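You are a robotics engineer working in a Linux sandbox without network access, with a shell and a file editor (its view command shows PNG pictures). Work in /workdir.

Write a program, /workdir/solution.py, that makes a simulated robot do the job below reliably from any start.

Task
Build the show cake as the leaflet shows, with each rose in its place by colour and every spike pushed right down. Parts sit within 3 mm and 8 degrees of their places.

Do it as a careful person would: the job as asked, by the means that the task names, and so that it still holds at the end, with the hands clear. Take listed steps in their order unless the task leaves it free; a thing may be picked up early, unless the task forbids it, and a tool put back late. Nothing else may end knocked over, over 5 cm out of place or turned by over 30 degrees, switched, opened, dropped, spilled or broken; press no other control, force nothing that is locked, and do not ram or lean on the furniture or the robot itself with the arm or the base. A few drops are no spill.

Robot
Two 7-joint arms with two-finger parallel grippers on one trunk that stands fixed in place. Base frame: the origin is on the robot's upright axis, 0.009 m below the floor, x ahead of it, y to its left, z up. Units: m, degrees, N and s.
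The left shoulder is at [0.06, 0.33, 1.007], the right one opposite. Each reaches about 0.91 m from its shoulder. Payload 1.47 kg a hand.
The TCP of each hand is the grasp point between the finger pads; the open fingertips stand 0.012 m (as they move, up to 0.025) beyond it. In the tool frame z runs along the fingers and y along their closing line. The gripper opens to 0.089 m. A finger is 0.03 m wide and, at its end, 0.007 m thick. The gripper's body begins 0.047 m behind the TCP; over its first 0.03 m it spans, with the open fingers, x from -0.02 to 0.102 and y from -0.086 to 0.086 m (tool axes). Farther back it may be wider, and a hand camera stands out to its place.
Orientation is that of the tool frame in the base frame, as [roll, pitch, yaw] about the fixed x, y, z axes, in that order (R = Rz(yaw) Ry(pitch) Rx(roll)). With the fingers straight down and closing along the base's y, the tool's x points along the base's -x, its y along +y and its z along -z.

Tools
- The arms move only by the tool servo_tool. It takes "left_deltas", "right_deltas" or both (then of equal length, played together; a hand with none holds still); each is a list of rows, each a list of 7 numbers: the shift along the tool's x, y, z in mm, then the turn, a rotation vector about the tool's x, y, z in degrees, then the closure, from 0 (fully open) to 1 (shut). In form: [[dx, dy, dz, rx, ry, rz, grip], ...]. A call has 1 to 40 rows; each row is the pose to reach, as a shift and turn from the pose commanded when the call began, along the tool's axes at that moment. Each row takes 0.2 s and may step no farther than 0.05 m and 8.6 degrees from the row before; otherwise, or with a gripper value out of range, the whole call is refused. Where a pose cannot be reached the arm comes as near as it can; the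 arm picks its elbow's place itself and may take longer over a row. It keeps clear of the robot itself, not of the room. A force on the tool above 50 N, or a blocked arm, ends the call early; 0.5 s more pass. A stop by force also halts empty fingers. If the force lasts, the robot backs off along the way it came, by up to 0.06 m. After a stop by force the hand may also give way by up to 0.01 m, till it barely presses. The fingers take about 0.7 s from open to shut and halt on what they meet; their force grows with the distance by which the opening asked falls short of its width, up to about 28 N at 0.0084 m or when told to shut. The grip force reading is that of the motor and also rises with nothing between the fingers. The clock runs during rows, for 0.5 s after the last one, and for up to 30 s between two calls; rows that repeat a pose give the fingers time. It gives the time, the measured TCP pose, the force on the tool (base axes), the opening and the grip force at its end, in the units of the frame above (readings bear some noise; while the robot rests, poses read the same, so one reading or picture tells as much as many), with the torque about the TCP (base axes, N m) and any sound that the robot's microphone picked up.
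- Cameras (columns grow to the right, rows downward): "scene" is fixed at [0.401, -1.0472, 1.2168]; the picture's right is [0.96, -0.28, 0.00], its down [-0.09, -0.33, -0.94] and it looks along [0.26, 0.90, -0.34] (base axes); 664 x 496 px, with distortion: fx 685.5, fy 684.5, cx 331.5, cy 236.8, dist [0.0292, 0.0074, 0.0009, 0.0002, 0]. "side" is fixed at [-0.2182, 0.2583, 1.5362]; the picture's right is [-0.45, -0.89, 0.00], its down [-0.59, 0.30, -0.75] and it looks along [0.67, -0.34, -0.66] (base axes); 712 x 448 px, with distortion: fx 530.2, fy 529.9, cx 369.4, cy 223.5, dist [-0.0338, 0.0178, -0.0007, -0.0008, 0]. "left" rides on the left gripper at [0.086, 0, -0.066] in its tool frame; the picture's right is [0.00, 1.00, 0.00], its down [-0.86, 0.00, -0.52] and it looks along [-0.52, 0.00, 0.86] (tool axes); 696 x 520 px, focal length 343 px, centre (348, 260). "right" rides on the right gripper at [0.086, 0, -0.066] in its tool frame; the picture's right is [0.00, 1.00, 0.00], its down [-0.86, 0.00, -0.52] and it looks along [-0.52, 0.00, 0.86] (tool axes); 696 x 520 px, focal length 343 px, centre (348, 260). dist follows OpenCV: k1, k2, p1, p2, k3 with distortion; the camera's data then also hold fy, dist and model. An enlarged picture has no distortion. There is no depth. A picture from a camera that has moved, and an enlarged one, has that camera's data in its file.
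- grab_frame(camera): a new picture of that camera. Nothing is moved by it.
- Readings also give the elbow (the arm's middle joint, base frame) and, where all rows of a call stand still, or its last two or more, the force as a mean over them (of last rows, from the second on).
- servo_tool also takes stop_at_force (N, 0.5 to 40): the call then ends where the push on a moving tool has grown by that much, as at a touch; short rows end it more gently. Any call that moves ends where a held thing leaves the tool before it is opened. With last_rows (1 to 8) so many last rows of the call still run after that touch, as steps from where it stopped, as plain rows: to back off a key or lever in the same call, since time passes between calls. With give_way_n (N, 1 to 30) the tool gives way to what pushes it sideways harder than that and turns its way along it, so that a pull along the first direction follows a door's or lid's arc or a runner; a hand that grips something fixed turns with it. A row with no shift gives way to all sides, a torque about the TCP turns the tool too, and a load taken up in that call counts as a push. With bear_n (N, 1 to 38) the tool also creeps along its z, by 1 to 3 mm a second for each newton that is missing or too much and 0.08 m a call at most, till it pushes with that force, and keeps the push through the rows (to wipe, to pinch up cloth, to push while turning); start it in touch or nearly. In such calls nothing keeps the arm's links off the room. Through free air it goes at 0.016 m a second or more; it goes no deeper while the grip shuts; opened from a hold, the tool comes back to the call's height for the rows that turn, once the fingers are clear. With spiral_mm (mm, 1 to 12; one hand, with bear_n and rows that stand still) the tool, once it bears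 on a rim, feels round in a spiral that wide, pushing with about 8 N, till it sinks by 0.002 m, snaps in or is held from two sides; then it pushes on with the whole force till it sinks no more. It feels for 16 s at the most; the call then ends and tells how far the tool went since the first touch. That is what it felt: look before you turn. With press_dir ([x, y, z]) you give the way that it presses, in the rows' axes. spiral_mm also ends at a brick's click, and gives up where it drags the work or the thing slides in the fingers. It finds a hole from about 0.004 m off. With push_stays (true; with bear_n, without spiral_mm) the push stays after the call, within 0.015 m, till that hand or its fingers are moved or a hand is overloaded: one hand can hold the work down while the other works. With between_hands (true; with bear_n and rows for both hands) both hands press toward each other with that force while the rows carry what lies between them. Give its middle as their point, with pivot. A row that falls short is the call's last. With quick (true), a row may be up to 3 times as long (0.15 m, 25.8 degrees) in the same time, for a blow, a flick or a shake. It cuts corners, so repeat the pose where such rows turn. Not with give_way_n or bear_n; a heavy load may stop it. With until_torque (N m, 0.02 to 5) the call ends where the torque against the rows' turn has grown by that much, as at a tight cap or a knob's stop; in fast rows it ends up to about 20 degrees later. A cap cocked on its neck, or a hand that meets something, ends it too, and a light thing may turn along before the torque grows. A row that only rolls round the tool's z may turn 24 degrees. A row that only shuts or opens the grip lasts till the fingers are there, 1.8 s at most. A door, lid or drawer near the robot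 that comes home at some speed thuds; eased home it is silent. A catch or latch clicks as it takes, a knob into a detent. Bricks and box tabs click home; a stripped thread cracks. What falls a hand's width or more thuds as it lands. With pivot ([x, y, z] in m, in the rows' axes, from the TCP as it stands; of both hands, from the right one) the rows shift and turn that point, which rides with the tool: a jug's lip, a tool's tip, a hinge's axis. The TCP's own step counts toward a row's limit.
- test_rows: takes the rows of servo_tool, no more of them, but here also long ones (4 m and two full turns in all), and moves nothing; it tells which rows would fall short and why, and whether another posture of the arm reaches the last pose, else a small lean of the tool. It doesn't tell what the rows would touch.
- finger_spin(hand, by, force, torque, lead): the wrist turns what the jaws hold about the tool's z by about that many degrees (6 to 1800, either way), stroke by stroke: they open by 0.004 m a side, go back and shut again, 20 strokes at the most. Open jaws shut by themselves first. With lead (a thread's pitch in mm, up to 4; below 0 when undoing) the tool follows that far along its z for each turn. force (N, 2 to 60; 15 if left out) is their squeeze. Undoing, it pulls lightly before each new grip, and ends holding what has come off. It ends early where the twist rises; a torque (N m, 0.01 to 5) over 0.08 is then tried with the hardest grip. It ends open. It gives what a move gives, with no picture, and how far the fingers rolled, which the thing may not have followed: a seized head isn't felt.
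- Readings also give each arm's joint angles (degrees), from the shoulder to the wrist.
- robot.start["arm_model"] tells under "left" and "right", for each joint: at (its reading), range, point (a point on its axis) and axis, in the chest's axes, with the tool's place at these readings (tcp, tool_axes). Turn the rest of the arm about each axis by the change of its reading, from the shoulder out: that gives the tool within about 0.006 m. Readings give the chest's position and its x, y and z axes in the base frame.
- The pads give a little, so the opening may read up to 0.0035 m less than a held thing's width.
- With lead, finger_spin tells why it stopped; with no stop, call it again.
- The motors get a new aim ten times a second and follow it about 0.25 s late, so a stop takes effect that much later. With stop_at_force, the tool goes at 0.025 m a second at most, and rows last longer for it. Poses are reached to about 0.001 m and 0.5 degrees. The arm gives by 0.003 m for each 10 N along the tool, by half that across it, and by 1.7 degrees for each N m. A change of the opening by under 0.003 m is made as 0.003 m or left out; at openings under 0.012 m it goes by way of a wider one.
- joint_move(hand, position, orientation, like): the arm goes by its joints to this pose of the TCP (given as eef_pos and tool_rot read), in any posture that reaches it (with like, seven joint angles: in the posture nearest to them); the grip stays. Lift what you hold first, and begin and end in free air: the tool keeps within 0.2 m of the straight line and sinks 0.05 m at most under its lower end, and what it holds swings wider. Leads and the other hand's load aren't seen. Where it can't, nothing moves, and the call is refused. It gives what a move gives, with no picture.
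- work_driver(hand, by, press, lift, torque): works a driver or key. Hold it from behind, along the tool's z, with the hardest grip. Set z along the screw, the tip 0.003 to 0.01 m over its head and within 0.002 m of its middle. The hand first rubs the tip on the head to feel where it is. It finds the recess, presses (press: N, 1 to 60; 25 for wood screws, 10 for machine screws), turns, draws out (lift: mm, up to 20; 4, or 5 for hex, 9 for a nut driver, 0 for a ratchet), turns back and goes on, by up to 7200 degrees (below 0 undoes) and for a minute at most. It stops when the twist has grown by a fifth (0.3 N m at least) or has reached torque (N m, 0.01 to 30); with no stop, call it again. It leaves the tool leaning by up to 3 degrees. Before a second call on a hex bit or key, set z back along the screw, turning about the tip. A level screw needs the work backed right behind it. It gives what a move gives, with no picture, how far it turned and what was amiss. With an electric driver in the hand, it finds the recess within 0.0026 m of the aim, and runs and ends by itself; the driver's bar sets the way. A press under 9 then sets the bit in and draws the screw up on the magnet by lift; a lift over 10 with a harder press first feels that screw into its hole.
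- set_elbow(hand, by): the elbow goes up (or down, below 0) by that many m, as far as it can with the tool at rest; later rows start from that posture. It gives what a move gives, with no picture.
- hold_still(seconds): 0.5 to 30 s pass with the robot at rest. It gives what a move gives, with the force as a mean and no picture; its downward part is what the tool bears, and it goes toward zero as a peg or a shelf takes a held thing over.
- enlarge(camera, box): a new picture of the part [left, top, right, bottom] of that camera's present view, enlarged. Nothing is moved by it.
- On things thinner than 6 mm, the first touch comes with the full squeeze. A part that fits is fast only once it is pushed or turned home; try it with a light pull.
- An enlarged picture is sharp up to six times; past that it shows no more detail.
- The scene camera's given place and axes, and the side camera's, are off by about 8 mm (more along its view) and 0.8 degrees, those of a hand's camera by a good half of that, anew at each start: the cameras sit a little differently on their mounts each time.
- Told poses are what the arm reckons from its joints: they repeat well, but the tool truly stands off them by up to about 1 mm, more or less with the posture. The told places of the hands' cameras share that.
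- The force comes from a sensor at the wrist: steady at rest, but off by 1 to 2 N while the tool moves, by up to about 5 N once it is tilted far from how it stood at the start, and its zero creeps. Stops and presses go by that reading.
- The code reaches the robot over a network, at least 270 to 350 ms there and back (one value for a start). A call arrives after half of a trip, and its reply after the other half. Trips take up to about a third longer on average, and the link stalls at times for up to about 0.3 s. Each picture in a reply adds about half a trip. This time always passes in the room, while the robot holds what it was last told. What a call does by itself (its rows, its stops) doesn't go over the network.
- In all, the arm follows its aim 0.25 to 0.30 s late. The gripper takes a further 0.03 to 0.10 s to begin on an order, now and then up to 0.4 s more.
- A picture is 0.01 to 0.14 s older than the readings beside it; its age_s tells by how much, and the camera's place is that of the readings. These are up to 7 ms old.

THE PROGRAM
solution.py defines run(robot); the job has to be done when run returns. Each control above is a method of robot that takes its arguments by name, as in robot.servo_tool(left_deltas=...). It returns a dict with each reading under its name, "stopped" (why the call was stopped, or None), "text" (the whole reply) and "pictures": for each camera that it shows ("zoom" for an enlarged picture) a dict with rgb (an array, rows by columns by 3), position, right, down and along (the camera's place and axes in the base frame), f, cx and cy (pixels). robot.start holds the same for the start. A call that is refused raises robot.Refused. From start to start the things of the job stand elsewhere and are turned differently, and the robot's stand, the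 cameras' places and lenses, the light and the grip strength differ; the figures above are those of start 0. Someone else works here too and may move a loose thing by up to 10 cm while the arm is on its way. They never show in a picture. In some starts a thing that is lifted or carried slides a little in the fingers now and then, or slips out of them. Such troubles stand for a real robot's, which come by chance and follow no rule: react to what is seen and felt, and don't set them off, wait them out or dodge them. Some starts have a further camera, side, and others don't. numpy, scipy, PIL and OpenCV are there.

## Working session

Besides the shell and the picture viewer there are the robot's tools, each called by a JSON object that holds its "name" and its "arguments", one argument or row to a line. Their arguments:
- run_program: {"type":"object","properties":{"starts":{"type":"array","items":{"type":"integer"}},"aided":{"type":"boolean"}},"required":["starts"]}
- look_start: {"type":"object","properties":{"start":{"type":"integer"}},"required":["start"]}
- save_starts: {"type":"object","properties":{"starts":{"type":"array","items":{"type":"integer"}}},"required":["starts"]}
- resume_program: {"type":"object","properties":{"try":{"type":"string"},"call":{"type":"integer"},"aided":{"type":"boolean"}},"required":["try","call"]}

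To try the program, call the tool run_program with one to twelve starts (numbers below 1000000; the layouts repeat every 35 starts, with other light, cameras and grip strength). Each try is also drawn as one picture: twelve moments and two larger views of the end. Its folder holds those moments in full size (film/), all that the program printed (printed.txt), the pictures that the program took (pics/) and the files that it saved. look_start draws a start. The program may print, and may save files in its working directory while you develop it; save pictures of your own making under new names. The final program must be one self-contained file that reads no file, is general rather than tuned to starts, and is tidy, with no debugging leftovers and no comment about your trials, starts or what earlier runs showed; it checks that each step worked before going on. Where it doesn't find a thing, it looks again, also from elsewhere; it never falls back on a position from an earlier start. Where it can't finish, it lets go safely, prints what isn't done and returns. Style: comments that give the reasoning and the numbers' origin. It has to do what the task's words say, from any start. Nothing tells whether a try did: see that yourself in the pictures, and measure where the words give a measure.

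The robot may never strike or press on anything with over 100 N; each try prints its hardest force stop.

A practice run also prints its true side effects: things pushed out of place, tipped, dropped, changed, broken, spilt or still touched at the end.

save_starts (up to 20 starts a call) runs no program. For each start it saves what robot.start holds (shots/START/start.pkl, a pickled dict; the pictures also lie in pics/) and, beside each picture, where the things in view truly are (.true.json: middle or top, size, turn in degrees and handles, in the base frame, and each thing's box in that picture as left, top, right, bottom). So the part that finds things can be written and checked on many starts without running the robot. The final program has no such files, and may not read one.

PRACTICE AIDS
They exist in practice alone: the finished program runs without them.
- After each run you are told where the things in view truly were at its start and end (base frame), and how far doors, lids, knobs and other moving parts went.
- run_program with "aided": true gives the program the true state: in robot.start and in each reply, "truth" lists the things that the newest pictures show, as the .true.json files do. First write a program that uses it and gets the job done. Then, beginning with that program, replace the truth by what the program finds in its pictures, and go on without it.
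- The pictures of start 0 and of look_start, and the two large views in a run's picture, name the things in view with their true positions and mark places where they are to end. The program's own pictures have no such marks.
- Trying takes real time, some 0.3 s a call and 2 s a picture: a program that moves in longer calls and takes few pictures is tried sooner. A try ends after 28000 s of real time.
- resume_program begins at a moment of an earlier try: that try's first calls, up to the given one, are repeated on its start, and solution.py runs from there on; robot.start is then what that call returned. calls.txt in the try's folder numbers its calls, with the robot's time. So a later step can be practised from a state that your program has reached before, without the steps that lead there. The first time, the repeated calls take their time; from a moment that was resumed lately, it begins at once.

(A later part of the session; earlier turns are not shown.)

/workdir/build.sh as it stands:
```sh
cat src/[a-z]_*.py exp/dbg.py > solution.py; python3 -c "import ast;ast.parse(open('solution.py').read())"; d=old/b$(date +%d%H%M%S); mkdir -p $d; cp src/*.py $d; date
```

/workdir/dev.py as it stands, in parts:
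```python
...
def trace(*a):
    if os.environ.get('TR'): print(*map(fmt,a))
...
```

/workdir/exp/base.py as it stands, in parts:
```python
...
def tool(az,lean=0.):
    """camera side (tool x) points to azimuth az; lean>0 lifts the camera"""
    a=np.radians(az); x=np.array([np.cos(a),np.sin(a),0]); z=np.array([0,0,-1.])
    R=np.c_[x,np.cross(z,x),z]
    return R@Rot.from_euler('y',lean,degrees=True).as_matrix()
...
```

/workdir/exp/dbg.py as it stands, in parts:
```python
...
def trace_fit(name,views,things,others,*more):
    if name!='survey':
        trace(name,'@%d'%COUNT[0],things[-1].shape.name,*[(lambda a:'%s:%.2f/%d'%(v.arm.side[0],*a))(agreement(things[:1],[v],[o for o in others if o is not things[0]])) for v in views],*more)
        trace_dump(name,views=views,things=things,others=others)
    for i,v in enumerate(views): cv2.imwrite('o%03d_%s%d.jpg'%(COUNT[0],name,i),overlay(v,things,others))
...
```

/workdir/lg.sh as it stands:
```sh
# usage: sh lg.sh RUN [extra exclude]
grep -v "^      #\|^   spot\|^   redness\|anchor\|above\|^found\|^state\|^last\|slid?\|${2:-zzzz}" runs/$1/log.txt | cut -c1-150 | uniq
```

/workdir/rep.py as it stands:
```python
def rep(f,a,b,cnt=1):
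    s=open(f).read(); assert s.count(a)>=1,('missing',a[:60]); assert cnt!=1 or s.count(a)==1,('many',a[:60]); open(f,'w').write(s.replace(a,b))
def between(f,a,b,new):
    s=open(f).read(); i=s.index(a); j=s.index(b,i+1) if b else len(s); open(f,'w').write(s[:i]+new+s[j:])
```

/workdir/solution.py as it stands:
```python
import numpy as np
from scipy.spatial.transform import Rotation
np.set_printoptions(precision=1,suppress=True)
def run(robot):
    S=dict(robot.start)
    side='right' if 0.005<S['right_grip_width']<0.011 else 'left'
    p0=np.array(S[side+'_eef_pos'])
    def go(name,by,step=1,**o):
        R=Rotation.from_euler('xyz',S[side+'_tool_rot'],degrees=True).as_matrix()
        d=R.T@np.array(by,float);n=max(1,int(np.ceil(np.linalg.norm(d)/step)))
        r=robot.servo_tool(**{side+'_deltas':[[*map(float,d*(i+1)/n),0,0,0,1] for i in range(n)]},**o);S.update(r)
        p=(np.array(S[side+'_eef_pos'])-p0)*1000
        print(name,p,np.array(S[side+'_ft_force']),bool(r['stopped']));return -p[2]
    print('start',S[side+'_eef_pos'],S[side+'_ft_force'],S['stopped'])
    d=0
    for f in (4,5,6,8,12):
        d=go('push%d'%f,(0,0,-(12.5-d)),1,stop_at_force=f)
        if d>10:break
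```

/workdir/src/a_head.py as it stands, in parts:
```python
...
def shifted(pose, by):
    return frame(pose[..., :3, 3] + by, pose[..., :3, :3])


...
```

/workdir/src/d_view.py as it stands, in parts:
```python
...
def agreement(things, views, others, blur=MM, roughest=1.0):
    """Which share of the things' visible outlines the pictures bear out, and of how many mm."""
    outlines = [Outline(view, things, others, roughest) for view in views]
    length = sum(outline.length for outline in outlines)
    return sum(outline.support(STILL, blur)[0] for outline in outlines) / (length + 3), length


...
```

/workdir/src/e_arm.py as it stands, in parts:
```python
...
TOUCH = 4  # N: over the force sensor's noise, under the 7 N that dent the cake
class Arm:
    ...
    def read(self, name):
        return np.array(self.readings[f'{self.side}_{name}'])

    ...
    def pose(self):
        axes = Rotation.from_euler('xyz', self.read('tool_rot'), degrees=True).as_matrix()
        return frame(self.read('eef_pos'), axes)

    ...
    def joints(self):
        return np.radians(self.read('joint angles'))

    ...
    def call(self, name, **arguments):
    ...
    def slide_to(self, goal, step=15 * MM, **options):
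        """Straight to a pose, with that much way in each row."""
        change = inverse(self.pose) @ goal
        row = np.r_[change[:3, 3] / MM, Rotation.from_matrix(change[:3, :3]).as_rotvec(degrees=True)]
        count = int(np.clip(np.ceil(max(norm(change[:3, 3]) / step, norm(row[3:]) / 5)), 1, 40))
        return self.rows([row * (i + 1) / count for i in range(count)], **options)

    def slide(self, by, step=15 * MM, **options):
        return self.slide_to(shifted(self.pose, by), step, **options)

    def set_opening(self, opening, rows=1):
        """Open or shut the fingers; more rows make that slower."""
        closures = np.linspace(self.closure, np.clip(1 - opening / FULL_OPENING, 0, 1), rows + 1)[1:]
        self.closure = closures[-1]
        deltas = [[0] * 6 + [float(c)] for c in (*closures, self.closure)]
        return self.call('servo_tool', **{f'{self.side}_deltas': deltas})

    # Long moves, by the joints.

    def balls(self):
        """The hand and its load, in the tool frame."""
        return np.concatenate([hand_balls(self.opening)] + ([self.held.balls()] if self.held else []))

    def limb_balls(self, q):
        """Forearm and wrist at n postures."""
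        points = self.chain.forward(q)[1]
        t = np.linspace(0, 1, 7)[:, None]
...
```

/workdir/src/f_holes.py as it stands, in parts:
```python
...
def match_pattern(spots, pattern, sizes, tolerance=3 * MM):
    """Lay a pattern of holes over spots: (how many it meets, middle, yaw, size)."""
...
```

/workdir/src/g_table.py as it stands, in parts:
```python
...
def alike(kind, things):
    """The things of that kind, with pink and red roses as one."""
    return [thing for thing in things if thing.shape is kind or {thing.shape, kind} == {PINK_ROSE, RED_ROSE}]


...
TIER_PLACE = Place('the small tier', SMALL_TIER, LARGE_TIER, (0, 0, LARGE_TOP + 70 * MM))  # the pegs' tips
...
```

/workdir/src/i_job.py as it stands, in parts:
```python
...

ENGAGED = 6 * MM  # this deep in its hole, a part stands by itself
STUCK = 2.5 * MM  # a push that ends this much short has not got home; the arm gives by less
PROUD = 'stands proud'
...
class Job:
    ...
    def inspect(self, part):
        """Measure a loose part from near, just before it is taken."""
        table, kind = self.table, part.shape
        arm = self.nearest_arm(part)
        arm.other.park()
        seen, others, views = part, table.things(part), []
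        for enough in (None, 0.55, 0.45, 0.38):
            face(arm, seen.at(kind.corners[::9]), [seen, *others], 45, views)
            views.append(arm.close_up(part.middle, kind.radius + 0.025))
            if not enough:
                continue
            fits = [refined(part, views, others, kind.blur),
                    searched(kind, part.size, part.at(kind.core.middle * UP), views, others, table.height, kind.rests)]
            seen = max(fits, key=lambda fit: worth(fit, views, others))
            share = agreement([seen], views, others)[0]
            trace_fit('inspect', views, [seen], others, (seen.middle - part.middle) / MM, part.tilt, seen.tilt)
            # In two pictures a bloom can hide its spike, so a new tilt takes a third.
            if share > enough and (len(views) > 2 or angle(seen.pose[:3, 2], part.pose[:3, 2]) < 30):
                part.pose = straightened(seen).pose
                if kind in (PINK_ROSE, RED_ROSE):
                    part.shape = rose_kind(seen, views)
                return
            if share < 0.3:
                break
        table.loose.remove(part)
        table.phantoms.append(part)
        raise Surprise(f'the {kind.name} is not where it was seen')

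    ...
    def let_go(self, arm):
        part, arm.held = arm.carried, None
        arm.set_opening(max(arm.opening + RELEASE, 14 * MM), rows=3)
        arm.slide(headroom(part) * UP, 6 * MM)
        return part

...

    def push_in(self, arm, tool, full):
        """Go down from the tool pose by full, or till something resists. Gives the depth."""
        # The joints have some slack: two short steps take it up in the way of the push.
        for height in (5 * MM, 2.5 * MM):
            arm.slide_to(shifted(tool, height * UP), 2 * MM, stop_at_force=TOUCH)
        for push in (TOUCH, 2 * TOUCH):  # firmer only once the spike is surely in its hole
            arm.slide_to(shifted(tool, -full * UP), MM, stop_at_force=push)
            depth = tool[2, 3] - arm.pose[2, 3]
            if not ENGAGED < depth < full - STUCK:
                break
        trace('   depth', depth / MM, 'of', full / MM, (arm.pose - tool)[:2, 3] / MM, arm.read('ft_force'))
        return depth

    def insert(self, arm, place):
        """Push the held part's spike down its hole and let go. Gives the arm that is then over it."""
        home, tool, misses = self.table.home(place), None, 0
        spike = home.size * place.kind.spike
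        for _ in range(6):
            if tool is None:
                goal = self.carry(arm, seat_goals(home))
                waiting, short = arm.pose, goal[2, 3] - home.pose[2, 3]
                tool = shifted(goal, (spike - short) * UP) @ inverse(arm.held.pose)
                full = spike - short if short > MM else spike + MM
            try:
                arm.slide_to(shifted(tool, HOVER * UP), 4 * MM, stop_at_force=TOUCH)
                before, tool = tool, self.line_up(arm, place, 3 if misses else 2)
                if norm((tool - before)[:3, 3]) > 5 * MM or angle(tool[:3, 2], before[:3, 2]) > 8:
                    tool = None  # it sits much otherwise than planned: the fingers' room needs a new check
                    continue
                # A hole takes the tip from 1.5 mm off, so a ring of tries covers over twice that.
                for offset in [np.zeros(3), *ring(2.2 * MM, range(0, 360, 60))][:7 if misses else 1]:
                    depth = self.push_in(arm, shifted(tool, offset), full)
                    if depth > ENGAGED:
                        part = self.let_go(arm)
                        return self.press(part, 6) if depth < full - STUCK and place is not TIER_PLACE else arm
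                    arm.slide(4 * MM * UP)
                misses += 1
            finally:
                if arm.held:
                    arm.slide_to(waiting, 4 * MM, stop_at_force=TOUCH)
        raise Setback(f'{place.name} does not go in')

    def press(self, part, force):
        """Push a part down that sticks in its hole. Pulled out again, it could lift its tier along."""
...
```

```bash
cd /workdir && cat > e1.py <<'EOF'
from rep import *
f='src/i_job.py'
rep(f,"ENGAGED = 6 * MM  # this deep in its hole, a part stands by itself\n",
"ENTERED = 2 * MM  # a tip that has sunk this far is in the hole's mouth, not on the icing\nENGAGED = 6 * MM  # this deep in its hole, a part stands by itself\n")
between(f,"    def push_in(","    def insert(",'''    def push_in(self, arm, tool, full):
        """Go down from the tool pose by full, or till something resists.

        Gives the depth if the hole has taken the spike; if not, the hand comes up again.
        """
        # The joints have some slack: two short steps take it up in the way of the push.
        for height in (5 * MM, 2.5 * MM):
            arm.slide_to(shifted(tool, height * UP), 2 * MM, stop_at_force=TOUCH)
        weight = arm.weigh()
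        for push in (TOUCH, 6, 8, 10):  # spikes are a tight fit: firmer, once they are in the hole
            arm.slide_to(shifted(tool, -full * UP), MM, stop_at_force=push)
            depth = tool[2, 3] - arm.pose[2, 3]
            trace('   depth', depth / MM, 'of', full / MM, (arm.pose - tool)[:2, 3] / MM, push, arm.read('ft_force'))
            if not ENTERED < depth < full - STUCK:
                break
        if depth < ENGAGED:
            arm.slide(4 * MM * UP, 2 * MM)
            # A wedged spike takes its tier along, and would tip it over if pulled any farther.
            if depth < ENTERED or arm.weigh() < weight + 0.7:
                return None
            trace('WEDGED')
            arm.slide(-6 * MM * UP, MM, stop_at_force=2 * TOUCH)
        return depth

''')
rep(f,'''                    if depth > ENGAGED:
                        part = self.let_go(arm)
                        return self.press(part, 6) if depth < full - STUCK and place is not TIER_PLACE else arm
                    arm.slide(4 * MM * UP)
''','''                    if depth:
                        part = self.let_go(arm)
                        return self.press(part, 6) if depth < full - STUCK and place is not TIER_PLACE else arm
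''')
f='src/e_arm.py'
rep(f,'''    # Long moves, by the joints.
''','''    def weigh(self):
        """What the hand bears (N), but for the sensor's zero."""
        self.call('hold_still', seconds=1)
        return -self.read('ft_force')[2]

    # Long moves, by the joints.
''')
EOF
python3 e1.py && cat src/f_holes.py src/g_table.py
```

```text
# ------------------------------------ calibration on the large tier's holes

def dark_spots(view, height, blueness):
    """Places at that height where a small dark spot lies on icing with that much blue to its red."""
    rgb = cv2.GaussianBlur(view.rgb, (0, 0), 0.8)
    scale = view.f / max(view.eye[2] - height, 0.05)
    size = int(22 * MM * scale) | 1  # about twice the widest rim
    ground = cv2.morphologyEx(rgb, cv2.MORPH_CLOSE, np.ones((size, size), np.uint8)).astype(float)
    pale = (ground[..., 2] > blueness * ground[..., 0]) & (ground[..., 2] > 80 * blueness)
    dark = (rgb[..., 2] < 0.78 * ground[..., 2]) & pale
    _, _, stats, middles = cv2.connectedComponentsWithStats(dark.astype(np.uint8))
    width, tall, area = stats[1:, 2:].T
    keep = (area > (2.2 * MM * scale) ** 2) & (np.maximum(width, tall) < size) & (area > 0.45 * width * tall)
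    largest = np.argsort(-area[keep])[:120]
    return view.at_height(middles[1:][keep][largest], height)


def match_pattern(spots, pattern, sizes, tolerance=3 * MM):
    """Lay a pattern of holes over spots: (how many it meets, middle, yaw, size)."""
    seen, model = spots[:, 0] + 1j * spots[:, 1], pattern[:, 0] + 1j * pattern[:, 1]
    best = (0, None, 0, 1)
    for a, b in itertools.combinations(model, 2):
        factors = (seen[None] - seen[:, None]) / (b - a)
        first, second = np.nonzero((abs(factors) > sizes[0]) & (abs(factors) < sizes[1]))
        if not len(first):
            continue
        factors = factors[first, second]
        middles = seen[first] - factors * a
        misses = abs((middles[:, None] + factors[:, None] * model)[:, :, None] - seen).min(2)
        scores = np.clip(1 - (misses / tolerance) ** 4, 0, 1).sum(1)
        i = np.argmax(scores)
        if scores[i] > best[0]:
            best = (scores[i], np.array([middles[i].real, middles[i].imag, spots[0, 2]]),
                    np.degrees(np.angle(factors[i])), abs(factors[i]))
    return best


def rim_middle(view, place, radius, reach=5 * MM):
    """The pixel of the middle of a hole's gold rim near place, or None.

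    The icing is redrawn as if seen from straight above, so that the rim is a circle.
    Gold and hole are both dark in blue light, so the rim's outer edge is the border.
    """
    pitch = radius / 30
    steps = np.arange(-(1.5 * radius + reach), 1.5 * radius + reach, pitch)
    cells = place + np.stack([*np.meshgrid(steps, steps), np.zeros((len(steps),) * 2)], -1)
    blue = cv2.GaussianBlur(sample(view.rgb[..., 2], view.project(cells)), (0, 0), 1.0)
    usable = view.shows(cells, 0)
    if usable.mean() < 0.3:
        return None
    dark = (blue < 0.7 * np.percentile(blue[usable], 60)) | ~usable
    for outline in cv2.findContours(dark.astype(np.uint8), cv2.RETR_EXTERNAL, cv2.CHAIN_APPROX_NONE)[0]:
        hull = cv2.convexHull(outline)
        moments = cv2.moments(hull)
        size = np.sqrt(moments['m00'] / np.pi)
        if not 0.75 < size / 30 < 1.3 or cv2.minEnclosingCircle(hull)[1] > 1.2 * size:
            continue
        middle = np.array([moments['m10'], moments['m01']]) / moments['m00'] * pitch + steps[0]
        if norm(middle) < reach:
            return view.project(place + np.r_[middle, 0])
    return None


def spot_large_tier(view, height):
    """The large tier, roughly, if the picture shows at least seven of its nine holes."""
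    for blueness in (0.72, 0.56, 0.4):  # in a camera with a warm cast, the pale blue icing looks beige
        dark = dark_spots(view, height, blueness)
        count, middle, yaw, size = match_pattern(dark, np.r_[ROSE_HOLES, PILLAR_HOLES], (0.8, 1.2))
        if count > 6.5:
            return Thing(LARGE_TIER, level(np.r_[middle - size * LARGE_TOP * UP, yaw]), size)
    return None


def sight_holes(arm, tier):
    """Look at the large tier's holes from all round: (view, hole, pixel) for each one seen.

    Rolls tell the camera's place across the tool, leans its place along it, and
    near against far views tell the tier's size.
    """
    stations = [(0, 25, -140, 0.42), (70, 35, -110, 0.27), (0, 8, -70, 0.22), (-60, 35, -40, 0.28),
                (0, 25, 0, 0.42), (0, 40, 0, 0.22), (70, 35, 50, 0.28), (0, 10, 90, 0.22),
                (-50, 33, 130, 0.3)]
    top = tier.at(LARGE_TOP * UP)
    home = heading(arm.chain.shoulder - top)
    sightings = []
    for azimuth, tilt, roll, distance in stations:
        poses, costs = [], []
        for nearer, extra in itertools.product(range(6), (0, -25, 25)):
            ray = unit(direction(home + azimuth, tilt) + 0.15 * nearer * direction(home))
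            eye = along(top + ray * distance, ray) @ turn('z', home + 90 + roll + extra)
            poses.append(eye @ turn('x', 172) @ inverse(arm.camera))
            costs.append(0.7 * nearer + abs(extra) / 50)
        try:
            arm.travel_to_any(arm.choose(poses, np.array(costs)))
        except Setback:
            continue
        view = arm.close_up(top, 0.14)
        found = spot_large_tier(view, top[2])
        if not found:
            continue
        if not sightings:
            bare = found.at(ring(0.035, range(0, 360, 10), LARGE_TOP))
            for picture in (view, arm.picture()):
                arm.icing[picture.lens] = np.median(sample(picture.rgb, picture.project(bare)), 0)
        for rim in LARGE_RIMS:
            pixel = rim_middle(view, found.at(rim.middle), found.size * rim.half[0])
            if pixel is not None:
                sightings.append((view, rim.middle, pixel))
    if len(sightings) < 35:
        raise Setback(f'the {arm.side} camera does not see the large tier well enough')
    return sightings


def calibrate(arms, sightings, tier):
    """Fit both cameras' mounts to the sightings; gives the large tier at its true pose and size."""
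    # The mounts are off by some 4 mm (7 along the view) and 0.3 degrees about each axis.
    usual = np.r_[4 * MM, 4 * MM, 7 * MM, np.radians([0.3] * 3)]

    def misses_mm(x):
        errors = x[5:].reshape(-1, 6)
        for arm, error in zip(arms, errors):
            arm.mount_error = twist(error)
        places = apply(level(x), [x[4] * hole for _, hole, _ in sightings])
        misses = [(view.project(place) - pixel) / view.pixels_per_metre(place) / MM
                  for (view, _, pixel), place in zip(sightings, places)]
        return np.r_[np.ravel(misses), np.ravel(0.7 * errors / usual)]

    x = least_squares(misses_mm, np.r_[unlevel(tier.pose), tier.size, np.zeros(12)], x_scale='jac').x
    spread = np.percentile(np.abs(misses_mm(x)), 90)
    trace('calibration', x[:3] / MM, x[3:5], spread, len(sightings), *(x[5:].reshape(-1, 6) / usual))
    if spread > 1.5:  # the arms themselves are true to about 1 mm
        for arm in arms:
            arm.mount_error = np.eye(4)
        raise Setback('the pictures of the large tier disagree')
    return Thing(LARGE_TIER, level(x), x[4])


# ------------------------------------------------------------------- table

def textured_points(views):
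    """Points in space that two pictures show alike."""
    sift, matcher = cv2.SIFT_create(1500), cv2.BFMatcher()
    features = []
    for view in views:
        keys, codes = sift.detectAndCompute(view.rgb[..., 1], np.uint8(~view.mask(view.hands)))
        if len(keys) > 1:
            features.append((view.eye, view.rays([key.pt for key in keys]), codes))
    points = []
    for (eye_a, rays_a, codes_a), (eye_b, rays_b, codes_b) in itertools.combinations(features, 2):
        if norm(eye_a - eye_b) > 0.45:
            continue
        for best, second in matcher.knnMatch(codes_a, codes_b, 2):
            a, b = rays_a[best.queryIdx], rays_b[best.trainIdx]
            if best.distance < 0.8 * second.distance and angle(a, b) > 8:
                s, t = np.linalg.lstsq(np.c_[a, -b], eye_b - eye_a, rcond=None)[0]
                if min(s, t) > 0.15 and norm(eye_a + s * a - eye_b - t * b) < 4 * MM:
                    points.append(eye_a + s * a)
    return np.reshape(points, (-1, 3))


def find_leaflet(points, table):
    """The leaflet on its stand: 0.43 m wide, 0.28 m high, leaning back by 30 degrees."""
    points = points[(points[:, 2] > table + 0.01) & (points[:, 2] < table + 0.28)] - table * UP
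    points = points[np.unique((points / 0.012).round(), axis=0, return_index=True)[1]]
    best = (0, None, None)
    for azimuth in range(120, 240):
        local = apply(turn('z', -azimuth), points)
        feet = local[:, 0] + local[:, 2] * np.tan(np.radians(30))
        # High points count most: nothing else on the table is that tall.
        votes = np.clip(1 - ((feet - feet[:, None]) / 0.008) ** 2, 0, 1) @ local[:, 2]
        if votes.max(initial=0) > best[0]:
            foot = feet[np.argmax(votes)]
            best = (votes.max(), turn('z', azimuth) @ frame((foot, 0, table)), local[abs(feet - foot) < 0.008, 1])
    votes, pose, across = best
    if votes < 1.5:  # some 15 points
        return None
    starts = across[:, None]
    fullest = across[np.argmax(((across >= starts) & (across < starts + 0.42)).sum(1))]
    left, right = np.percentile(across[(across >= fullest) & (across < fullest + 0.42)], [2, 98]) / MM
    unseen = max(430 - (right - left), 20)
    trace('leaflet', pose[:3, 3], len(across), left, right, unseen)
    side = [(4, 0), (-158, 280), (-220, 280), (-220, 0)]
    corners = [(x, y, z) for x, z in side for y in (left - unseen, right + unseen)]
    return Thing(Shape([Piece(None, corners)]), pose)


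def rose_kind(rose, views):
    """Pink or red: pink petals have about a half of red in their colour, red ones over two thirds."""
    cells = rose.at(rose.shape.core.middle + grid(*[(-6 * MM, 0, 6 * MM)] * 3))
    red, green, _, _ = np.concatenate([shares(sample(view.rgb, view.project(cells)), view.arm.icing[view.lens])
                                       for view in views], 1)
    petals = green <= max(0.29, green.min())
    trace('   redness', np.median(red[petals]))
    return PINK_ROSE if np.median(red[petals]) < 0.585 else RED_ROSE


def views_of(point, views):
    """The five nearest pictures that show a point. From over 0.75 m a part has too few pixels."""
    views = [view for view in views if view.shows(point, 10) and norm(view.eye - point) < 0.75
             and not hidden(point[None], view.eye, view.hands)[0]]
    return sorted(views, key=lambda view: norm(view.eye - point))[:5]


def alike(kind, things):
    """The things of that kind, with pink and red roses as one."""
    return [thing for thing in things if thing.shape is kind or {thing.shape, kind} == {PINK_ROSE, RED_ROSE}]


Place = collections.namedtuple('Place', 'name kind tier mouth')
HEART_PLACE = Place('the heart', HEART, SMALL_TIER, (0, 0, POST_TOP))
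TIER_PLACE = Place('the small tier', SMALL_TIER, LARGE_TIER, (0, 0, LARGE_TOP + 70 * MM))  # the pegs' tips

# The leaflet's steps, in its order. Within a step the order is free.
STEPS = [
    [Place(f'rose {i + 1} ({kind.name})', kind, LARGE_TIER, tuple(ROSE_HOLES[i]))
     for i, kind in enumerate([PINK_ROSE, RED_ROSE, YELLOW_ROSE, RED_ROSE, PINK_ROSE])],
    [Place(f'pillar {i + 1}', PILLAR, LARGE_TIER, tuple(hole)) for i, hole in enumerate(PILLAR_HOLES)],
    [TIER_PLACE],
    [HEART_PLACE],
    [Place(f'candle {i + 1}', CANDLE, SMALL_TIER, tuple(hole)) for i, hole in enumerate(CANDLE_HOLES)]]
PLACES = [place for step in STEPS for place in step]
ODD_TILTS = (15, 30, 45, 60, 75, 105, 120, 135, 155)  # of a part that leans on something


class Table:
    """What is known of the things on the table."""

    def __init__(self):
        self.cake = None  # the large tier
        self.seated = {}  # the parts on it, by place
        self.loose = []  # the other parts, and the block and the rack that hold them
        self.unchecked = []  # a part that was let go at its place and not seen since
        self.leaflet, self.print_marks = None, np.zeros((0, 3))
        self.unseen = [floor_at(0.95)]  # until it has looked, a hand stays about as high as it starts
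        self.borne = np.zeros((0, 3))  # where things have stood, so that there is table
        self.phantoms = []  # what looked like a part from afar, but not from near

    @property
    def height(self):
        return self.cake.pose[2, 3]

    @property
    def built(self):
        return [self.cake, *self.seated.values()]

    def skyline(self, a, b):
        """How high things may stand on the way from a to b, should one have been moved by 0.1 m."""
        if not self.cake:
            return 0
        tops = [self.height + 0.115]  # the tallest loose thing is a pillar in its rack
        if rod(a[:2], b[:2], 0.28)(self.cake.middle[:2]) < 0:  # with half a hand and half a small tier
            tops += [thing.at(thing.shape.corners)[:, 2].max() + 8 * MM for thing in self.built]
        return max(tops)

    def things(self, *but):
        things = [self.cake, self.leaflet, *self.seated.values(), *self.loose]
        return [thing for thing in things if thing and thing not in but]

    def obstacles(self, *but):
        # The slender parts can lean a little in their holes.
        things = [padded(thing, 1.5 * MM * (thing.shape in (CANDLE, HEART))) for thing in self.things(*but)]
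        # The fingertips may graze the table, or they would not get round a lying candle.
        floor = self.unseen or [floor_at(min([self.height] + [thing.foot for thing in but]) - MM)]
        return things + floor

    def tier(self, place):
        return self.cake if place.tier is LARGE_TIER else self.seated[TIER_PLACE]

    def mouth(self, place):
        return self.tier(place).at(place.mouth)

    def home(self, place):
        """The part of that place as it should end up."""
        pose = frame(self.mouth(place) - self.cake.size * place.kind.spike * UP, self.cake.pose[:3, :3])
        return Thing(place.kind, pose, self.cake.size)

    def open_places(self):
        """Those of the first step that is not complete."""
        steps = [[place for place in step if place not in self.seated] for step in STEPS]
        return next(filter(None, steps), [])

    def follow_cake(self, views):
        """If the large tier was moved, find it again with all that is on it."""
        def after(move):
            return [thing.posed(move @ thing.pose) for thing in self.built]

        def settled(move, blur):
            doubt = [2 * blur, 2 * blur, 0, 0, 0, 2]
            return best_move(after(move), views, self.unchecked, move @ self.cake.pose, doubt, blur) @ move

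        middle, reach = self.cake.middle, np.array([0.2, 0.2, 0])
        views = sorted(views, key=lambda view: norm(view.project(middle) - view.centre))[:5]
        share = agreement(self.built, views, self.unchecked)[0]
        trace('cake', share)
        if share < 0.6:
            spot = next(spots(LARGE_TIER, views, [], middle - reach, middle + reach), middle)
            pose = settled(frame(spot - middle), 0.03) @ self.cake.pose
            moves = pose @ turn('z', np.arange(-60, 60, 2.5)) @ inverse(self.cake.pose)
            move = settled(max(moves, key=lambda m: agreement(after(m), views, [], 3 * MM)[0]), 3 * MM)
            trace('cake moved?', unlevel(move @ self.cake.pose) - unlevel(self.cake.pose), agreement(after(move), views, [])[0])
            if agreement(after(move), views, self.unchecked)[0] > share + 0.1:
                for thing in self.built:
                    thing.pose = move @ thing.pose

    def hints(self, kind, count, views):
        """Where to look for things of a kind, and at which tilts, from the likely to the rare."""
        origin, core, tilts = self.cake.pose[:3, 3], kind.core.middle * UP, kind.rests or (0,)
        if kind in (PILLAR, HEART):
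            for rack, hole in itertools.product(alike(RACK, self.loose), RACK_HOLES):
                yield rack.at(hole + core - kind.spike * UP), (0,)
        # Upright on the table or in a holder, then lying, fallen on the cake, or leaning on something.
        upright, low = (origin + [(-0.32, -0.68, a), (0.4, 0.68, b)]
                        for a, b in ((core[2], core[2] + 0.02 * bool(kind.rests)), (0.006, 0.055)))
        upstairs = origin + [(-0.13, -0.13, 0.085), (0.13, 0.13, 0.3)]
        rounds = [(low, tilts) if 'rose' in kind.name else (upright, (0,))] * 2
        if kind.rests:
            rounds += [(low, tilts), (upstairs, tilts), (low, ODD_TILTS), (upstairs, ODD_TILTS)]
        for box, tilts in rounds:
            bases = (LARGE_TIER, SMALL_TIER) if box is upstairs else (BLOCK, RACK) if kind.rests else ()
            known = [thing for thing in self.things() if thing.shape not in bases]
            for spot in itertools.islice(spots(kind, views, known, *box), count + 3):
                yield spot, tilts

    def rating(self, thing, views):
        """Which share of a thing's outline the pictures bear out; 0 if they show too little of it."""
        share, length = agreement([thing], views_of(thing.middle, views), self.things(), thing.shape.blur / 2)
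        trace('   spot', thing.shape.name, thing.middle, round(thing.tilt), round(share, 2), round(length))
        return share * (length > 100)

    def fits(self, kind, count, views, guesses):
        """Things of a kind, fitted at the guesses and then at the hints, each with its share."""
        for guess in guesses:
            if near := views_of(guess.middle, views):
                thing = refined(guess, near, self.things(), 3 * MM) if kind.rests else guess
                # A holder is as dark as its shadow, and a sheen can all but hide it.
                yield thing, self.rating(thing, views) + 0.35 * (not kind.rests)
        tried = set()
        for spot, tilts in self.hints(kind, count, views):
            near, others = views_of(spot, views), self.things()
            if len(near) > 1 and (*spot, tilts) not in tried and clearance(others, spot[None], 0) > 0:
                tried.add((*spot, tilts))
                thing = searched(kind, self.cake.size, spot, near, others, self.height, tilts)
                yield thing, self.rating(thing, views)

    def find(self, kind, count, views, guesses):
        """Add plainly seen things to the loose ones, up to count. Gives the doubtful ones, best first."""
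        doubtful = []
        for thing, share in self.fits(kind, count, views, guesses):
            if share < 0.33 or any(map(thing.overlaps, self.things() + alike(kind, self.phantoms))):
                continue
            if clearance(self.obstacles(), thing.at(kind.corners), 0) > 0.025:  # nothing floats
                continue
            if kind is RED_ROSE:
                thing.shape = rose_kind(thing, views_of(thing.middle, views))
            # Much in the room is white, and one side of a holder alone fits fairly well.
            if share < {PILLAR: 0.6, CANDLE: 0.45, BLOCK: 0.85, RACK: 0.85}.get(kind, 0.5):
                doubtful.append((share, thing))
                continue
            trace('found', thing.shape.name, thing.middle, round(thing.tilt), share)
            self.loose.append(thing)
            if len(alike(kind, self.loose)) >= count:
                return []
        return best_first(doubtful)

    def under_row(self, holder, views):
        """The holder as its row of four parts tells it, if they still stand 50 mm apart."""
        kind, offset = (CANDLE, (0, 55 * MM, 0)) if holder is BLOCK else (PILLAR, (25 * MM, 0, 0))
        row, size = np.array([part.middle for part in alike(kind, self.loose)]), self.cake.size
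        if len(row) != 4:
            return []
        count, middle, yaw, _ = match_pattern(row, grid((-75, -25, 25, 75), [0]) * MM * size, (0.9, 1.1), 6 * MM)
        ways = [Thing(holder, level([*middle[:2], self.height, yaw + side]) @ frame(size * np.array(offset)), size)
                for side in (0, 180) if count > 3.2]

        def mismatch(way):
            """On the right side of the row, the top has the same colour as round the parts."""
            top = way.at(holder.middle + holder.core.half * grid(*[np.linspace(-0.9, 0.9, 16)] * 2, [1]))
            away, steps = norm((top[:, None] - row)[..., :2]).min(1), []
            for view in views_of(way.middle, views):
                seen = view.shows(top) & ~hidden(top, view.eye, view.hands + self.things())
                colours = np.log(sample(view.rgb, view.project(top)) + 5)
                close, far = colours[seen & (away < 0.024)], colours[seen & (away > 0.04)]
                if min(len(close), len(far)) > 5:
                    steps.append(norm(np.median(close, 0) - np.median(far, 0)))
            return np.mean(steps or [np.inf])

        return sorted(ways, key=mismatch)[:1]

    def update(self, views, held):
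        """Find everything that is neither on the cake nor in a hand."""
        self.follow_cake(views)
        self.print_marks = np.r_[self.print_marks, textured_points(views)]
        self.leaflet = find_leaflet(self.print_marks, self.height)
        wanted = collections.Counter(place.kind for place in PLACES if place not in self.seated)
        wanted.subtract(held)
        wanted[RED_ROSE] += wanted[PINK_ROSE]  # these are found together and told apart later
        wanted[BLOCK] = wanted[RACK] = 1
        guesses, self.unseen, doubtful = [*self.loose, *self.unchecked], [], {}
        self.loose = [thing for thing in self.loose if len(views_of(thing.middle, views)) < 2]
        for kind in (SMALL_TIER, CANDLE, BLOCK, RED_ROSE, PILLAR, RACK, PILLAR, HEART, YELLOW_ROSE):
            if not kind.rests and not alike(kind, self.loose):
                self.loose += self.under_row(kind, views)
            if len(alike(kind, self.loose)) < wanted[kind]:
                doubtful[kind] = self.find(kind, wanted[kind], views, alike(kind, guesses))
                self.loose += doubtful[kind][:not kind.rests]
        for thing in (self.cake, *self.loose):
            self.borne = np.r_[self.borne, thing.at(thing.shape.corners)]
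        # The doubtful parts come last, so that they take no plain one's place.
        for kind, things in doubtful.items():
            for thing in things:
                if len(alike(kind, self.loose)) < wanted[kind] and not any(map(thing.overlaps, self.things())):
                    trace('doubtful', thing.shape.name, thing.middle, round(thing.tilt))
                    self.loose.append(thing)

    def free_spots(self, part, near):
        """A few bare spots of the table, well off its edge."""
        sides = ConvexHull(self.borne[:, :2]).equations
        cells = self.cake.pose[:3, 3] + grid(np.arange(-0.3, 0.3, 0.01), np.arange(-0.6, 0.6, 0.01), [0.005])
        cells = cells[(cells[:, :2] @ sides[:, :2].T + sides[:, 2]).max(1) < -0.02]
        room = clearance(self.things(part), cells[:, None], part.size * part.shape.radius)
        merit = np.minimum(room, 0.05) - 0.1 * abs(norm((cells - near)[:, :2]) - 0.45)
        chosen = []
        for i in np.argsort(-merit):
            if room[i] > 0.005 and len(chosen) < 3 and all(norm(cells[i] - spot) > 0.06 for spot in chosen):
                chosen.append(cells[i])
        return chosen
```

```bash
cd /workdir && cat src/d_view.py; sh lg.sh 018_start75 | tail -50
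```

```text
# ---------------------------------------------------------------- pictures

class View:
    """A picture of a hand camera. It follows later corrections of that camera."""

    def __init__(self, picture, arm, lens):
        self.arm, self.lens = arm, lens
        self.rgb, self.f = np.asarray(picture['rgb']), float(picture['f'])
        self.extent = np.array(self.rgb.shape[1::-1])
        self.centre = np.array([picture['cx'], picture['cy']]) - 0.5  # to array indices
        self.told = camera_pose(picture)
        self.shift = np.zeros(3)
        self.hands = [arm.hand(), arm.other.hand()]

    @property
    def pose(self):
        return shifted(self.told @ self.arm.mount_error, self.shift)

    @property
    def eye(self):
        return self.pose[:3, 3]

    def project(self, points):
        pose = self.pose
        p = (np.asarray(points) - pose[:3, 3]) @ pose[:3, :3]
        return self.f * p[..., :2] / np.maximum(p[..., 2:], MM) + self.centre

    def rays(self, pixels):
        xy = (np.asarray(pixels, float) - self.centre) / self.f
        return unit(xy @ self.pose[:3, :2].T + self.pose[:3, 2])

    def at_height(self, pixels, z):
        rays = self.rays(pixels)
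        return self.eye + rays * (z - self.eye[2]) / np.minimum(rays[..., 2:], -1e-3)

    def pixels_per_metre(self, point):
        pose = self.pose
        return self.f / max((point - pose[:3, 3]) @ pose[:3, 2], 0.03)

    def shows(self, points, border=3):
        uv = self.project(points)
        return np.all((uv > border) & (uv < self.extent - 1 - border), -1)

    def mask(self, things):
        """Which pixels the things cover."""
        mask = np.zeros(self.rgb.shape[:2], np.uint8)
        for thing in things:
            for piece in thing.shape.pieces:
                corners = thing.at(piece.corners)
                corners = corners[(corners - self.eye) @ self.pose[:3, 2] > 5 * MM]
                if len(corners):
                    cv2.fillConvexPoly(mask, cv2.convexHull(self.project(corners).astype(np.int32)), 1)
        return cv2.dilate(mask, np.ones((7, 7), np.uint8)) > 0


def camera_pose(picture):
    axes = np.array([picture['right'], picture['down'], picture['along']]).T
    return frame(picture['position'], Rotation.from_matrix(axes).as_matrix())


def sample(image, pixels, border=cv2.BORDER_REPLICATE):
    """An image's values between its pixels."""
    uv = np.asarray(pixels, np.float32).reshape(-1, 2)
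    rows = np.resize(uv, (len(uv) // 512 + 1, 512, 2))  # OpenCV takes no very long rows
    values = cv2.remap(np.asarray(image, np.float32), rows, None, cv2.INTER_LINEAR, borderMode=border)
    return values.reshape(-1, *image.shape[2:])[:len(uv)].reshape(np.shape(pixels)[:-1] + image.shape[2:])


# How much a pixel is of each colour: the least of some measures of its shares of red,
# green and blue and of its brightness, all taken against the icing's to undo the
# camera's cast. Each measure is about 0 for the backgrounds and 2 for the colour itself.
COLOURS = {
    'rosy': lambda r, g, b, bright: [(0.315 - g) / 0.03, (r - 0.38) / 0.04, 0 * r + 2.5],
    'gold': lambda r, g, b, bright: [np.log(0.28 / b) / 0.15, (g - 0.27) / 0.015],
    'orange': lambda r, g, b, bright: [(r - 0.47) / 0.04, (0.37 - g) / 0.03, (g - 0.22) / 0.03],
    'green': lambda r, g, b, bright: [(g - 0.35) / 0.04, (g - r + 0.09) / 0.07],
    'icing': lambda r, g, b, bright: [(b - r + 0.1) / 0.04, 0 * r + 2],
    'white': lambda r, g, b, bright: [(0.065 - np.hypot(r - 0.375, b - 0.285)) / 0.022,
                                      (bright - 0.2) / 0.12],
    'rim': lambda r, g, b, bright: [-np.log(2 * b * bright + 0.02) / 0.3, 0 * r + 6],
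    'dark': lambda r, g, b, bright: [np.log(0.22 / (g * bright)) / 0.18, (r - g - 0.03) / 0.01],
}


def shares(rgb, icing):
    """The shares of red, green and blue, and the brightness. The 2 tames dark grain."""
    even = (np.asarray(rgb, np.float32) + 2) / icing
    return *np.moveaxis(even / even.sum(-1, keepdims=True), -1, 0), even.mean(-1)


@functools.lru_cache(32)
def sharp_shade(view, colour):
    rgb = cv2.GaussianBlur(view.rgb.astype(np.float32), (0, 0), 0.7)
    measures = COLOURS[colour](*shares(rgb, view.arm.icing[view.lens]))
    return np.maximum(np.min(measures, 0), 0).astype(np.float32)


@functools.lru_cache(96)
def shade(view, colour, half_octaves):
    """The picture in one of those colours, blurred by that many half octaves over a pixel."""
    sharp, blur = sharp_shade(view, colour), 2 ** (half_octaves / 2)
    if blur < 5:
        return cv2.GaussianBlur(sharp, (0, 0), blur)
    for _ in range(3):  # three box filters are as good as a Gaussian one, and quicker
        sharp = cv2.blur(sharp, (2 * int(blur) + 1,) * 2)
    return sharp


def hidden(points, eye, things, margin=MM):
    covered = np.zeros(len(points), bool)
    for thing in things:
        for _, lines, exits in thing.crossed(points, eye, margin):
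            covered[lines] |= (exits > 2.5 * MM + 2 * margin) & (exits < norm(eye - points[lines]))
    return covered


def piece_outline(view, corners, scale):
    """Points at even steps round a convex piece, their outward normals, and the step in mm."""
    uv = view.project(corners)
    loop = cv2.convexHull(uv.astype(np.float32), returnPoints=False)[:, 0]
    loop = np.r_[loop, loop[0]]
    sides = np.diff(uv[loop], axis=0)
    way = np.r_[0, np.cumsum(norm(sides) + 1e-9)] / scale / MM
    count = int(np.clip(way[-1] / 2, 16, 40))
    stops = np.interp((np.arange(count) + 0.5) * way[-1] / count, way, np.arange(len(way)))
    i, t = stops.astype(int), stops[:, None] % 1
    return (corners[loop[i]] * (1 - t) + corners[loop[i + 1]] * t, unit(sides[i, ::-1] * [1, -1]),
            np.full(count, min(way[-1] / count, 4)))


class Outline:
    """Those stretches of some things' outlines that a picture should show."""

    def __init__(self, view, things, others, roughest=1.0):
        self.view, self.scale = view, view.pixels_per_metre(things[0].middle)
        pieces = [(thing, piece) for thing in things for piece in thing.shape.pieces
                  if piece.colour and piece.rough <= roughest]
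        loops = [piece_outline(view, thing.at(piece.corners), self.scale) for thing, piece in pieces]
        points, normals, lengths = map(np.concatenate, zip(*loops))
        counts = [len(loop[0]) for loop in loops]
        colours = np.repeat([piece.colour for _, piece in pieces], counts)
        roughs = np.repeat([piece.rough for _, piece in pieces], counts)
        beside = points + 0.8 * MM * normals @ view.pose[:3, :2].T
        seen = view.shows(points) & ~hidden(points, view.eye, [*others, *view.hands])
        for thing in things:
            for piece, lines, exits in thing.crossed(beside, view.eye):
                # No edge shows against a piece of the same colour, nor behind any piece.
                seen[lines] &= exits < np.where(colours[lines] == str(piece.colour), -9, 2.5 * MM)
        self.points, self.length = points[seen], lengths[seen].sum()
        self.groups = []
        for colour, rough in sorted(set(zip(colours[seen], roughs[seen]))):
            own = seen & (colours == colour) & (roughs == rough)
            self.groups.append((colour, rough, points[own], normals[own], lengths[own]))

    def support(self, moves, blur):
        """For each rigid move, along how many mm of the outline the picture has the right edge."""
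        total = np.zeros(len(moves))
        to_camera = np.float32(inverse(self.view.pose) @ moves)[:, :3].transpose(1, 0, 2).copy()
        for colour, rough, points, normals, lengths in self.groups:
            reach = max(max(blur, rough) * self.scale, 1.4)
            image = shade(self.view, colour, round(2 * np.log2(0.7 * reach)))
            x, y, z = to_camera @ np.float32(np.r_[points.T, np.ones((1, len(points)))])
            u, v = x / z * self.view.f, y / z * self.view.f
            inside, outside = (cv2.remap(image, u + du, v + dv, cv2.INTER_LINEAR, borderMode=cv2.BORDER_REPLICATE)
                               for du, dv in np.float32([(self.view.centre + k * normals).T for k in (-reach, reach)]))
            total += np.tanh(inside - outside) @ np.float32(lengths)
        return total


STILL = np.eye(4)[None]


def agreement(things, views, others, blur=MM, roughest=1.0):
    """Which share of the things' visible outlines the pictures bear out, and of how many mm."""
    outlines = [Outline(view, things, others, roughest) for view in views]
    length = sum(outline.length for outline in outlines)
    return sum(outline.support(STILL, blur)[0] for outline in outlines) / (length + 3), length


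def worth(thing, views, others):
    """To choose among fits. Where the pictures leave it open, a part is taken to stand."""
    share, length = agreement([thing], views, others)
    if thing.tilt < 19:
        share += 0.03
    elif clearance(others, thing.pose[None, :3, 3], 0) < -3 * MM:  # no hole takes it that slanted
        share -= 0.25
    return (share - 0.3) * length


def best_move(things, views, others, about, doubt, blur, roughest=1.0):
    """The rigid move that lays the things' outlines on the pictures' edges.

    doubt tells how far they may be off: three shifts and three turns (degrees) in the
    frame about. Random tries gather round their best, in ever sharper pictures.
    """
    doubt, back = np.r_[doubt[:3], np.radians(doubt[3:])] + 1e-9, inverse(about)
    finest = max(1.4 / max(view.pixels_per_metre(about[:3, 3]) for view in views), 0.3 * MM)
    dice, x = np.random.default_rng(0), np.zeros(6)
    for blur in np.geomspace(max(blur, finest), finest, 2 + int(np.log2(max(blur / finest, 1)))):
        move = about @ twist(x) @ back
        moved = [thing.posed(move @ thing.pose) for thing in things]
        outlines = [Outline(view, moved, others, roughest) for view in views]
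        points = apply(back, np.concatenate([outline.points for outline in outlines]))
        if len(points) < 5:
            break
        squares = np.mean(points ** 2, 0)
        spread = np.diag(np.minimum(1.3 * blur / np.r_[1, 1, 1, np.sqrt(squares.sum() - squares)], doubt))
        for _ in range(5):
            tries = x + dice.normal(size=(160, len(spread))) @ spread
            moves = about @ twist(tries) @ back @ inverse(move)
            scores = sum(o.support(moves, blur) for o in outlines) - 0.5 * norm(tries / doubt) ** 2
            best = tries[np.argsort(-scores)[:20]]
            x, spread = best.mean(0), (best - x) / np.sqrt(len(best))
    return about @ twist(x) @ back


def refined(thing, views, others, blur, shift=10 * MM, lean=8):
    """The thing at the nearby pose that fits the pictures best."""
    kind, loose = thing.shape, bool(thing.shape.rests)
    doubt = [shift, shift, shift * loose, lean * loose, lean * loose, 15 * bool(kind.period)]
    about = thing.pose @ frame(thing.size * kind.core.middle * UP)
    return thing.posed(best_move([thing], views, others, about, doubt, blur) @ thing.pose)


def spots(kind, views, known, low, high):
    """Places in a box where several pictures show a spot of the kind's colour, likeliest first."""
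    pitch = 1.3 * kind.blur
    cells = grid(*[np.arange(a, b + 1e-6, k * pitch) for a, b, k in zip(low, high, (1, 1, 2))])
    votes = np.zeros((len(cells), 2))
    for view in views:
        scale = view.f / max(view.eye[2] - low[2], 0.1)
        image = shade(view, kind.core.colour, round(2 * np.log2(0.4 * kind.blur * scale)))
        free = ~view.mask([*known, *view.hands])
        if kind.core.colour == 'gold':
            # A narrow strip of a yellow table must not pass: it takes a spot that is yellower than all round it.
            steps = np.int32(ring(0.65 * kind.spot * scale, range(0, 360, 45))[:, :2])
            ground = np.sort([np.roll(image, step, (0, 1)) for step in steps], 0)[-2]
        else:
            ground = cv2.morphologyEx(image, cv2.MORPH_OPEN, np.ones((int(1.2 * kind.spot * scale) | 1,) * 2))
        image = cv2.GaussianBlur(np.tanh(np.maximum(image - ground, 0)), (0, 0), kind.spot * scale / 7)
        votes += sample(np.dstack([image * free, free]), view.project(cells), cv2.BORDER_CONSTANT)
    votes = votes[:, 0] / (votes[:, 1] + 1)  # a single picture can give a half at the most
    cells, votes = cells[votes > 0.3], votes[votes > 0.3]
    while len(cells):
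        best = cells[np.argmax(votes)]
        yield best
        apart = norm((cells - best) * [1, 1, 0.4]) > max(0.6 * kind.spot, 0.02)
        cells, votes = cells[apart], votes[apart]


def scanned(thing, moves, views, others, blur):
    """How well the best of the moves makes the thing fit, and the thing so moved."""
    outlines = [Outline(view, [thing], others) for view in views]
    scores = sum(outline.support(moves, blur) - 0.3 * outline.length for outline in outlines)
    return scores.max(), thing.posed(moves[np.argmax(scores)] @ thing.pose)


def best_first(pairs):
    return [thing for _, thing in sorted(pairs, key=lambda pair: -pair[0])]


def searched(kind, size, place, views, others, table, tilts):
    """The thing of that kind that fits best with its core near place, tilted by one of tilts."""
    core, step = kind.core, max(np.degrees(2 * kind.blur / kind.radius), 12)
    reach = core.half * [1, 1, bool(kind.rests)] + kind.blur
    shifts = grid(*[np.arange(-(r // kind.blur), r // kind.blur + 1) for r in reach - 1e-6]) * kind.blur
    others = [thing for thing in others if thing(place[None])[0] < 0.15]
    bests = []
    for tilt in tilts:
        trials = []
        count = int(360 * np.sin(np.radians(tilt)) / step) + 1
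        lies_flat = tilt in kind.rests[1:] or not kind.period
        spins = [0] if lies_flat else np.arange(0, kind.period, 45 if tilt else step)
        for azimuth, spin in itertools.product(np.arange(count) * 360 / count, spins):
            pose = frame(place) @ turn('z', azimuth) @ turn('x', tilt) @ turn('z', spin)
            thing = Thing(kind, pose @ frame(-size * core.middle * UP), size)
            if not kind.rests:
                thing.pose[2, 3] = table
            moves = frame(size * shifts @ pose[:3, :3].T)
            moves[:, 2, 3] = np.maximum(moves[:, 2, 3], table - thing.foot)
            if tilt:  # only an upright part can have its tip in a hole
                tips = (moves @ thing.pose)[:, None, :3, 3]
                moves[:, 2, 3] -= np.minimum(clearance(others, tips, 0), 0)
            trials.append(scanned(thing, moves, views, others, kind.blur))
        bests.append(max(trials, key=lambda trial: trial[0]))
    return max((refined(thing, views, others, kind.blur) for thing in best_first(bests)[:5]),
               key=lambda thing: worth(thing, views, others))

check @812 candle l:0.69/155 l:0.79/138 l:0.83/159 [0.0 1.0 0.7] 0.80 -0.00
inspect @819 candle r:0.81/142 r:0.83/122 [-0.1 0.3 -0.9] 1.17 0.15
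plan candle 1 right [0.628 -0.340 0.794] tilt0 cost 0.57 beta0 lean0 open 19.67
held @834 candle r:0.82/51 l:0.67/96 [0.8 -0.9 2.3] 0.95 0.00
   depth 3.96 of 17.38 [0.1 0.3] [1.6 1.3 -2.4]
held @846 candle r:0.74/71 l:0.68/93 l:0.66/105 [0.4 -0.3 0.3] 0.48 0.00
   depth 13.84 of 17.38 [0.2 -0.4] [1.3 1.4 1.7]
pressed [0.8 1.0 -6.1]
check @864 candle r:0.82/114 l:0.83/133 [0.9 -0.1 -0.1] 1.83 0.01
SETBACK the part for candle 4 is nowhere to be seen
cake 0.70
leaflet [0.748 -0.065 0.734] 685 61.57 456.59 34.98
doubtful candle [0.548 -0.036 1.013] 53
inspect @905 candle r:0.46/93 r:0.18/166 [-1.1 1.7 31.5] 52.55 9.00
SETBACK the candle is not where it was seen
cake 0.70
leaflet [0.748 -0.065 0.734] 710 61.58 454.84 36.74
SETBACK the part for candle 4 is nowhere to be seen
cake 0.72
leaflet [0.748 -0.065 0.734] 741 61.57 456.85 34.72
doubtful candle [0.578 0.034 1.035] 41
inspect @981 candle l:0.27/141 l:0.02/118 [11.5 -11.8 -3.0] 40.63 23.97
SETBACK the candle is not where it was seen
cake 0.69
leaflet [0.748 -0.065 0.734] 761 61.58 458.24 33.33
SETBACK the part for candle 4 is nowhere to be seen
cake 0.67
leaflet [0.748 -0.065 0.734] 773 61.53 458.13 33.41
doubtful candle [0.533 0.043 0.988] 24
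inspect @1059 candle l:0.86/124 l:0.83/121 [-7.1 -1.0 -2.6] 24.23 1.05
plan candle 4 NONE [0.526 0.042 0.985] 0.00
plan relay NONE [0.526 0.042 0.985] 0.00
SETBACK no hand can take the part for candle 4
cake 0.67
leaflet [0.748 -0.065 0.734] 781 61.38 458.05 33.34
SETBACK the part for candle 4 is nowhere to be seen
cake 0.73
leaflet [0.748 -0.065 0.734] 786 61.41 458.00 33.41
SETBACK the part for candle 4 is nowhere to be seen
cake 0.71
leaflet [0.748 -0.065 0.734] 811 61.48 458.27 33.21
doubtful candle [0.540 -0.013 1.009] 73
inspect @1172 candle r:0.02/31 r:0.43/61 [4.3 7.8 -5.2] 72.55 4.63
SETBACK the candle is not where it was seen
cake 0.70
leaflet [0.748 -0.065 0.734] 831 61.36 458.09 33.28
SETBACK the part for candle 4 is nowhere to be seen
cake 0.66
leaflet [0.748 -0.065 0.734] 840 61.40 458.03 33.37
SETBACK the part for candle 4 is nowhere to be seen
```

```bash
cd /workdir && cat > e1.py <<'EOF'
from rep import *
f='src/i_job.py'
rep(f,"            share = agreement([seen], views, others)[0]\n            trace_fit('inspect'","            share = agreement([seen], views, others)[0] * (not any(map(seen.overlaps, alike(kind, others))))\n            trace_fit('inspect'")
EOF
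python3 e1.py && sh build.sh && python3 - <<'EOF'
import solution as S, numpy as np
for n in (0,1,2,3):
    print(S.match_pattern(np.random.rand(n,3), np.r_[S.ROSE_HOLES,S.PILLAR_HOLES],(0.8,1.2)))
EOF
```

```text
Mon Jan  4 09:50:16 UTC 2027
(0, None, 0, 1)
(0, None, 0, 1)
(0, None, 0, 1)
(0, None, 0, 1)
```

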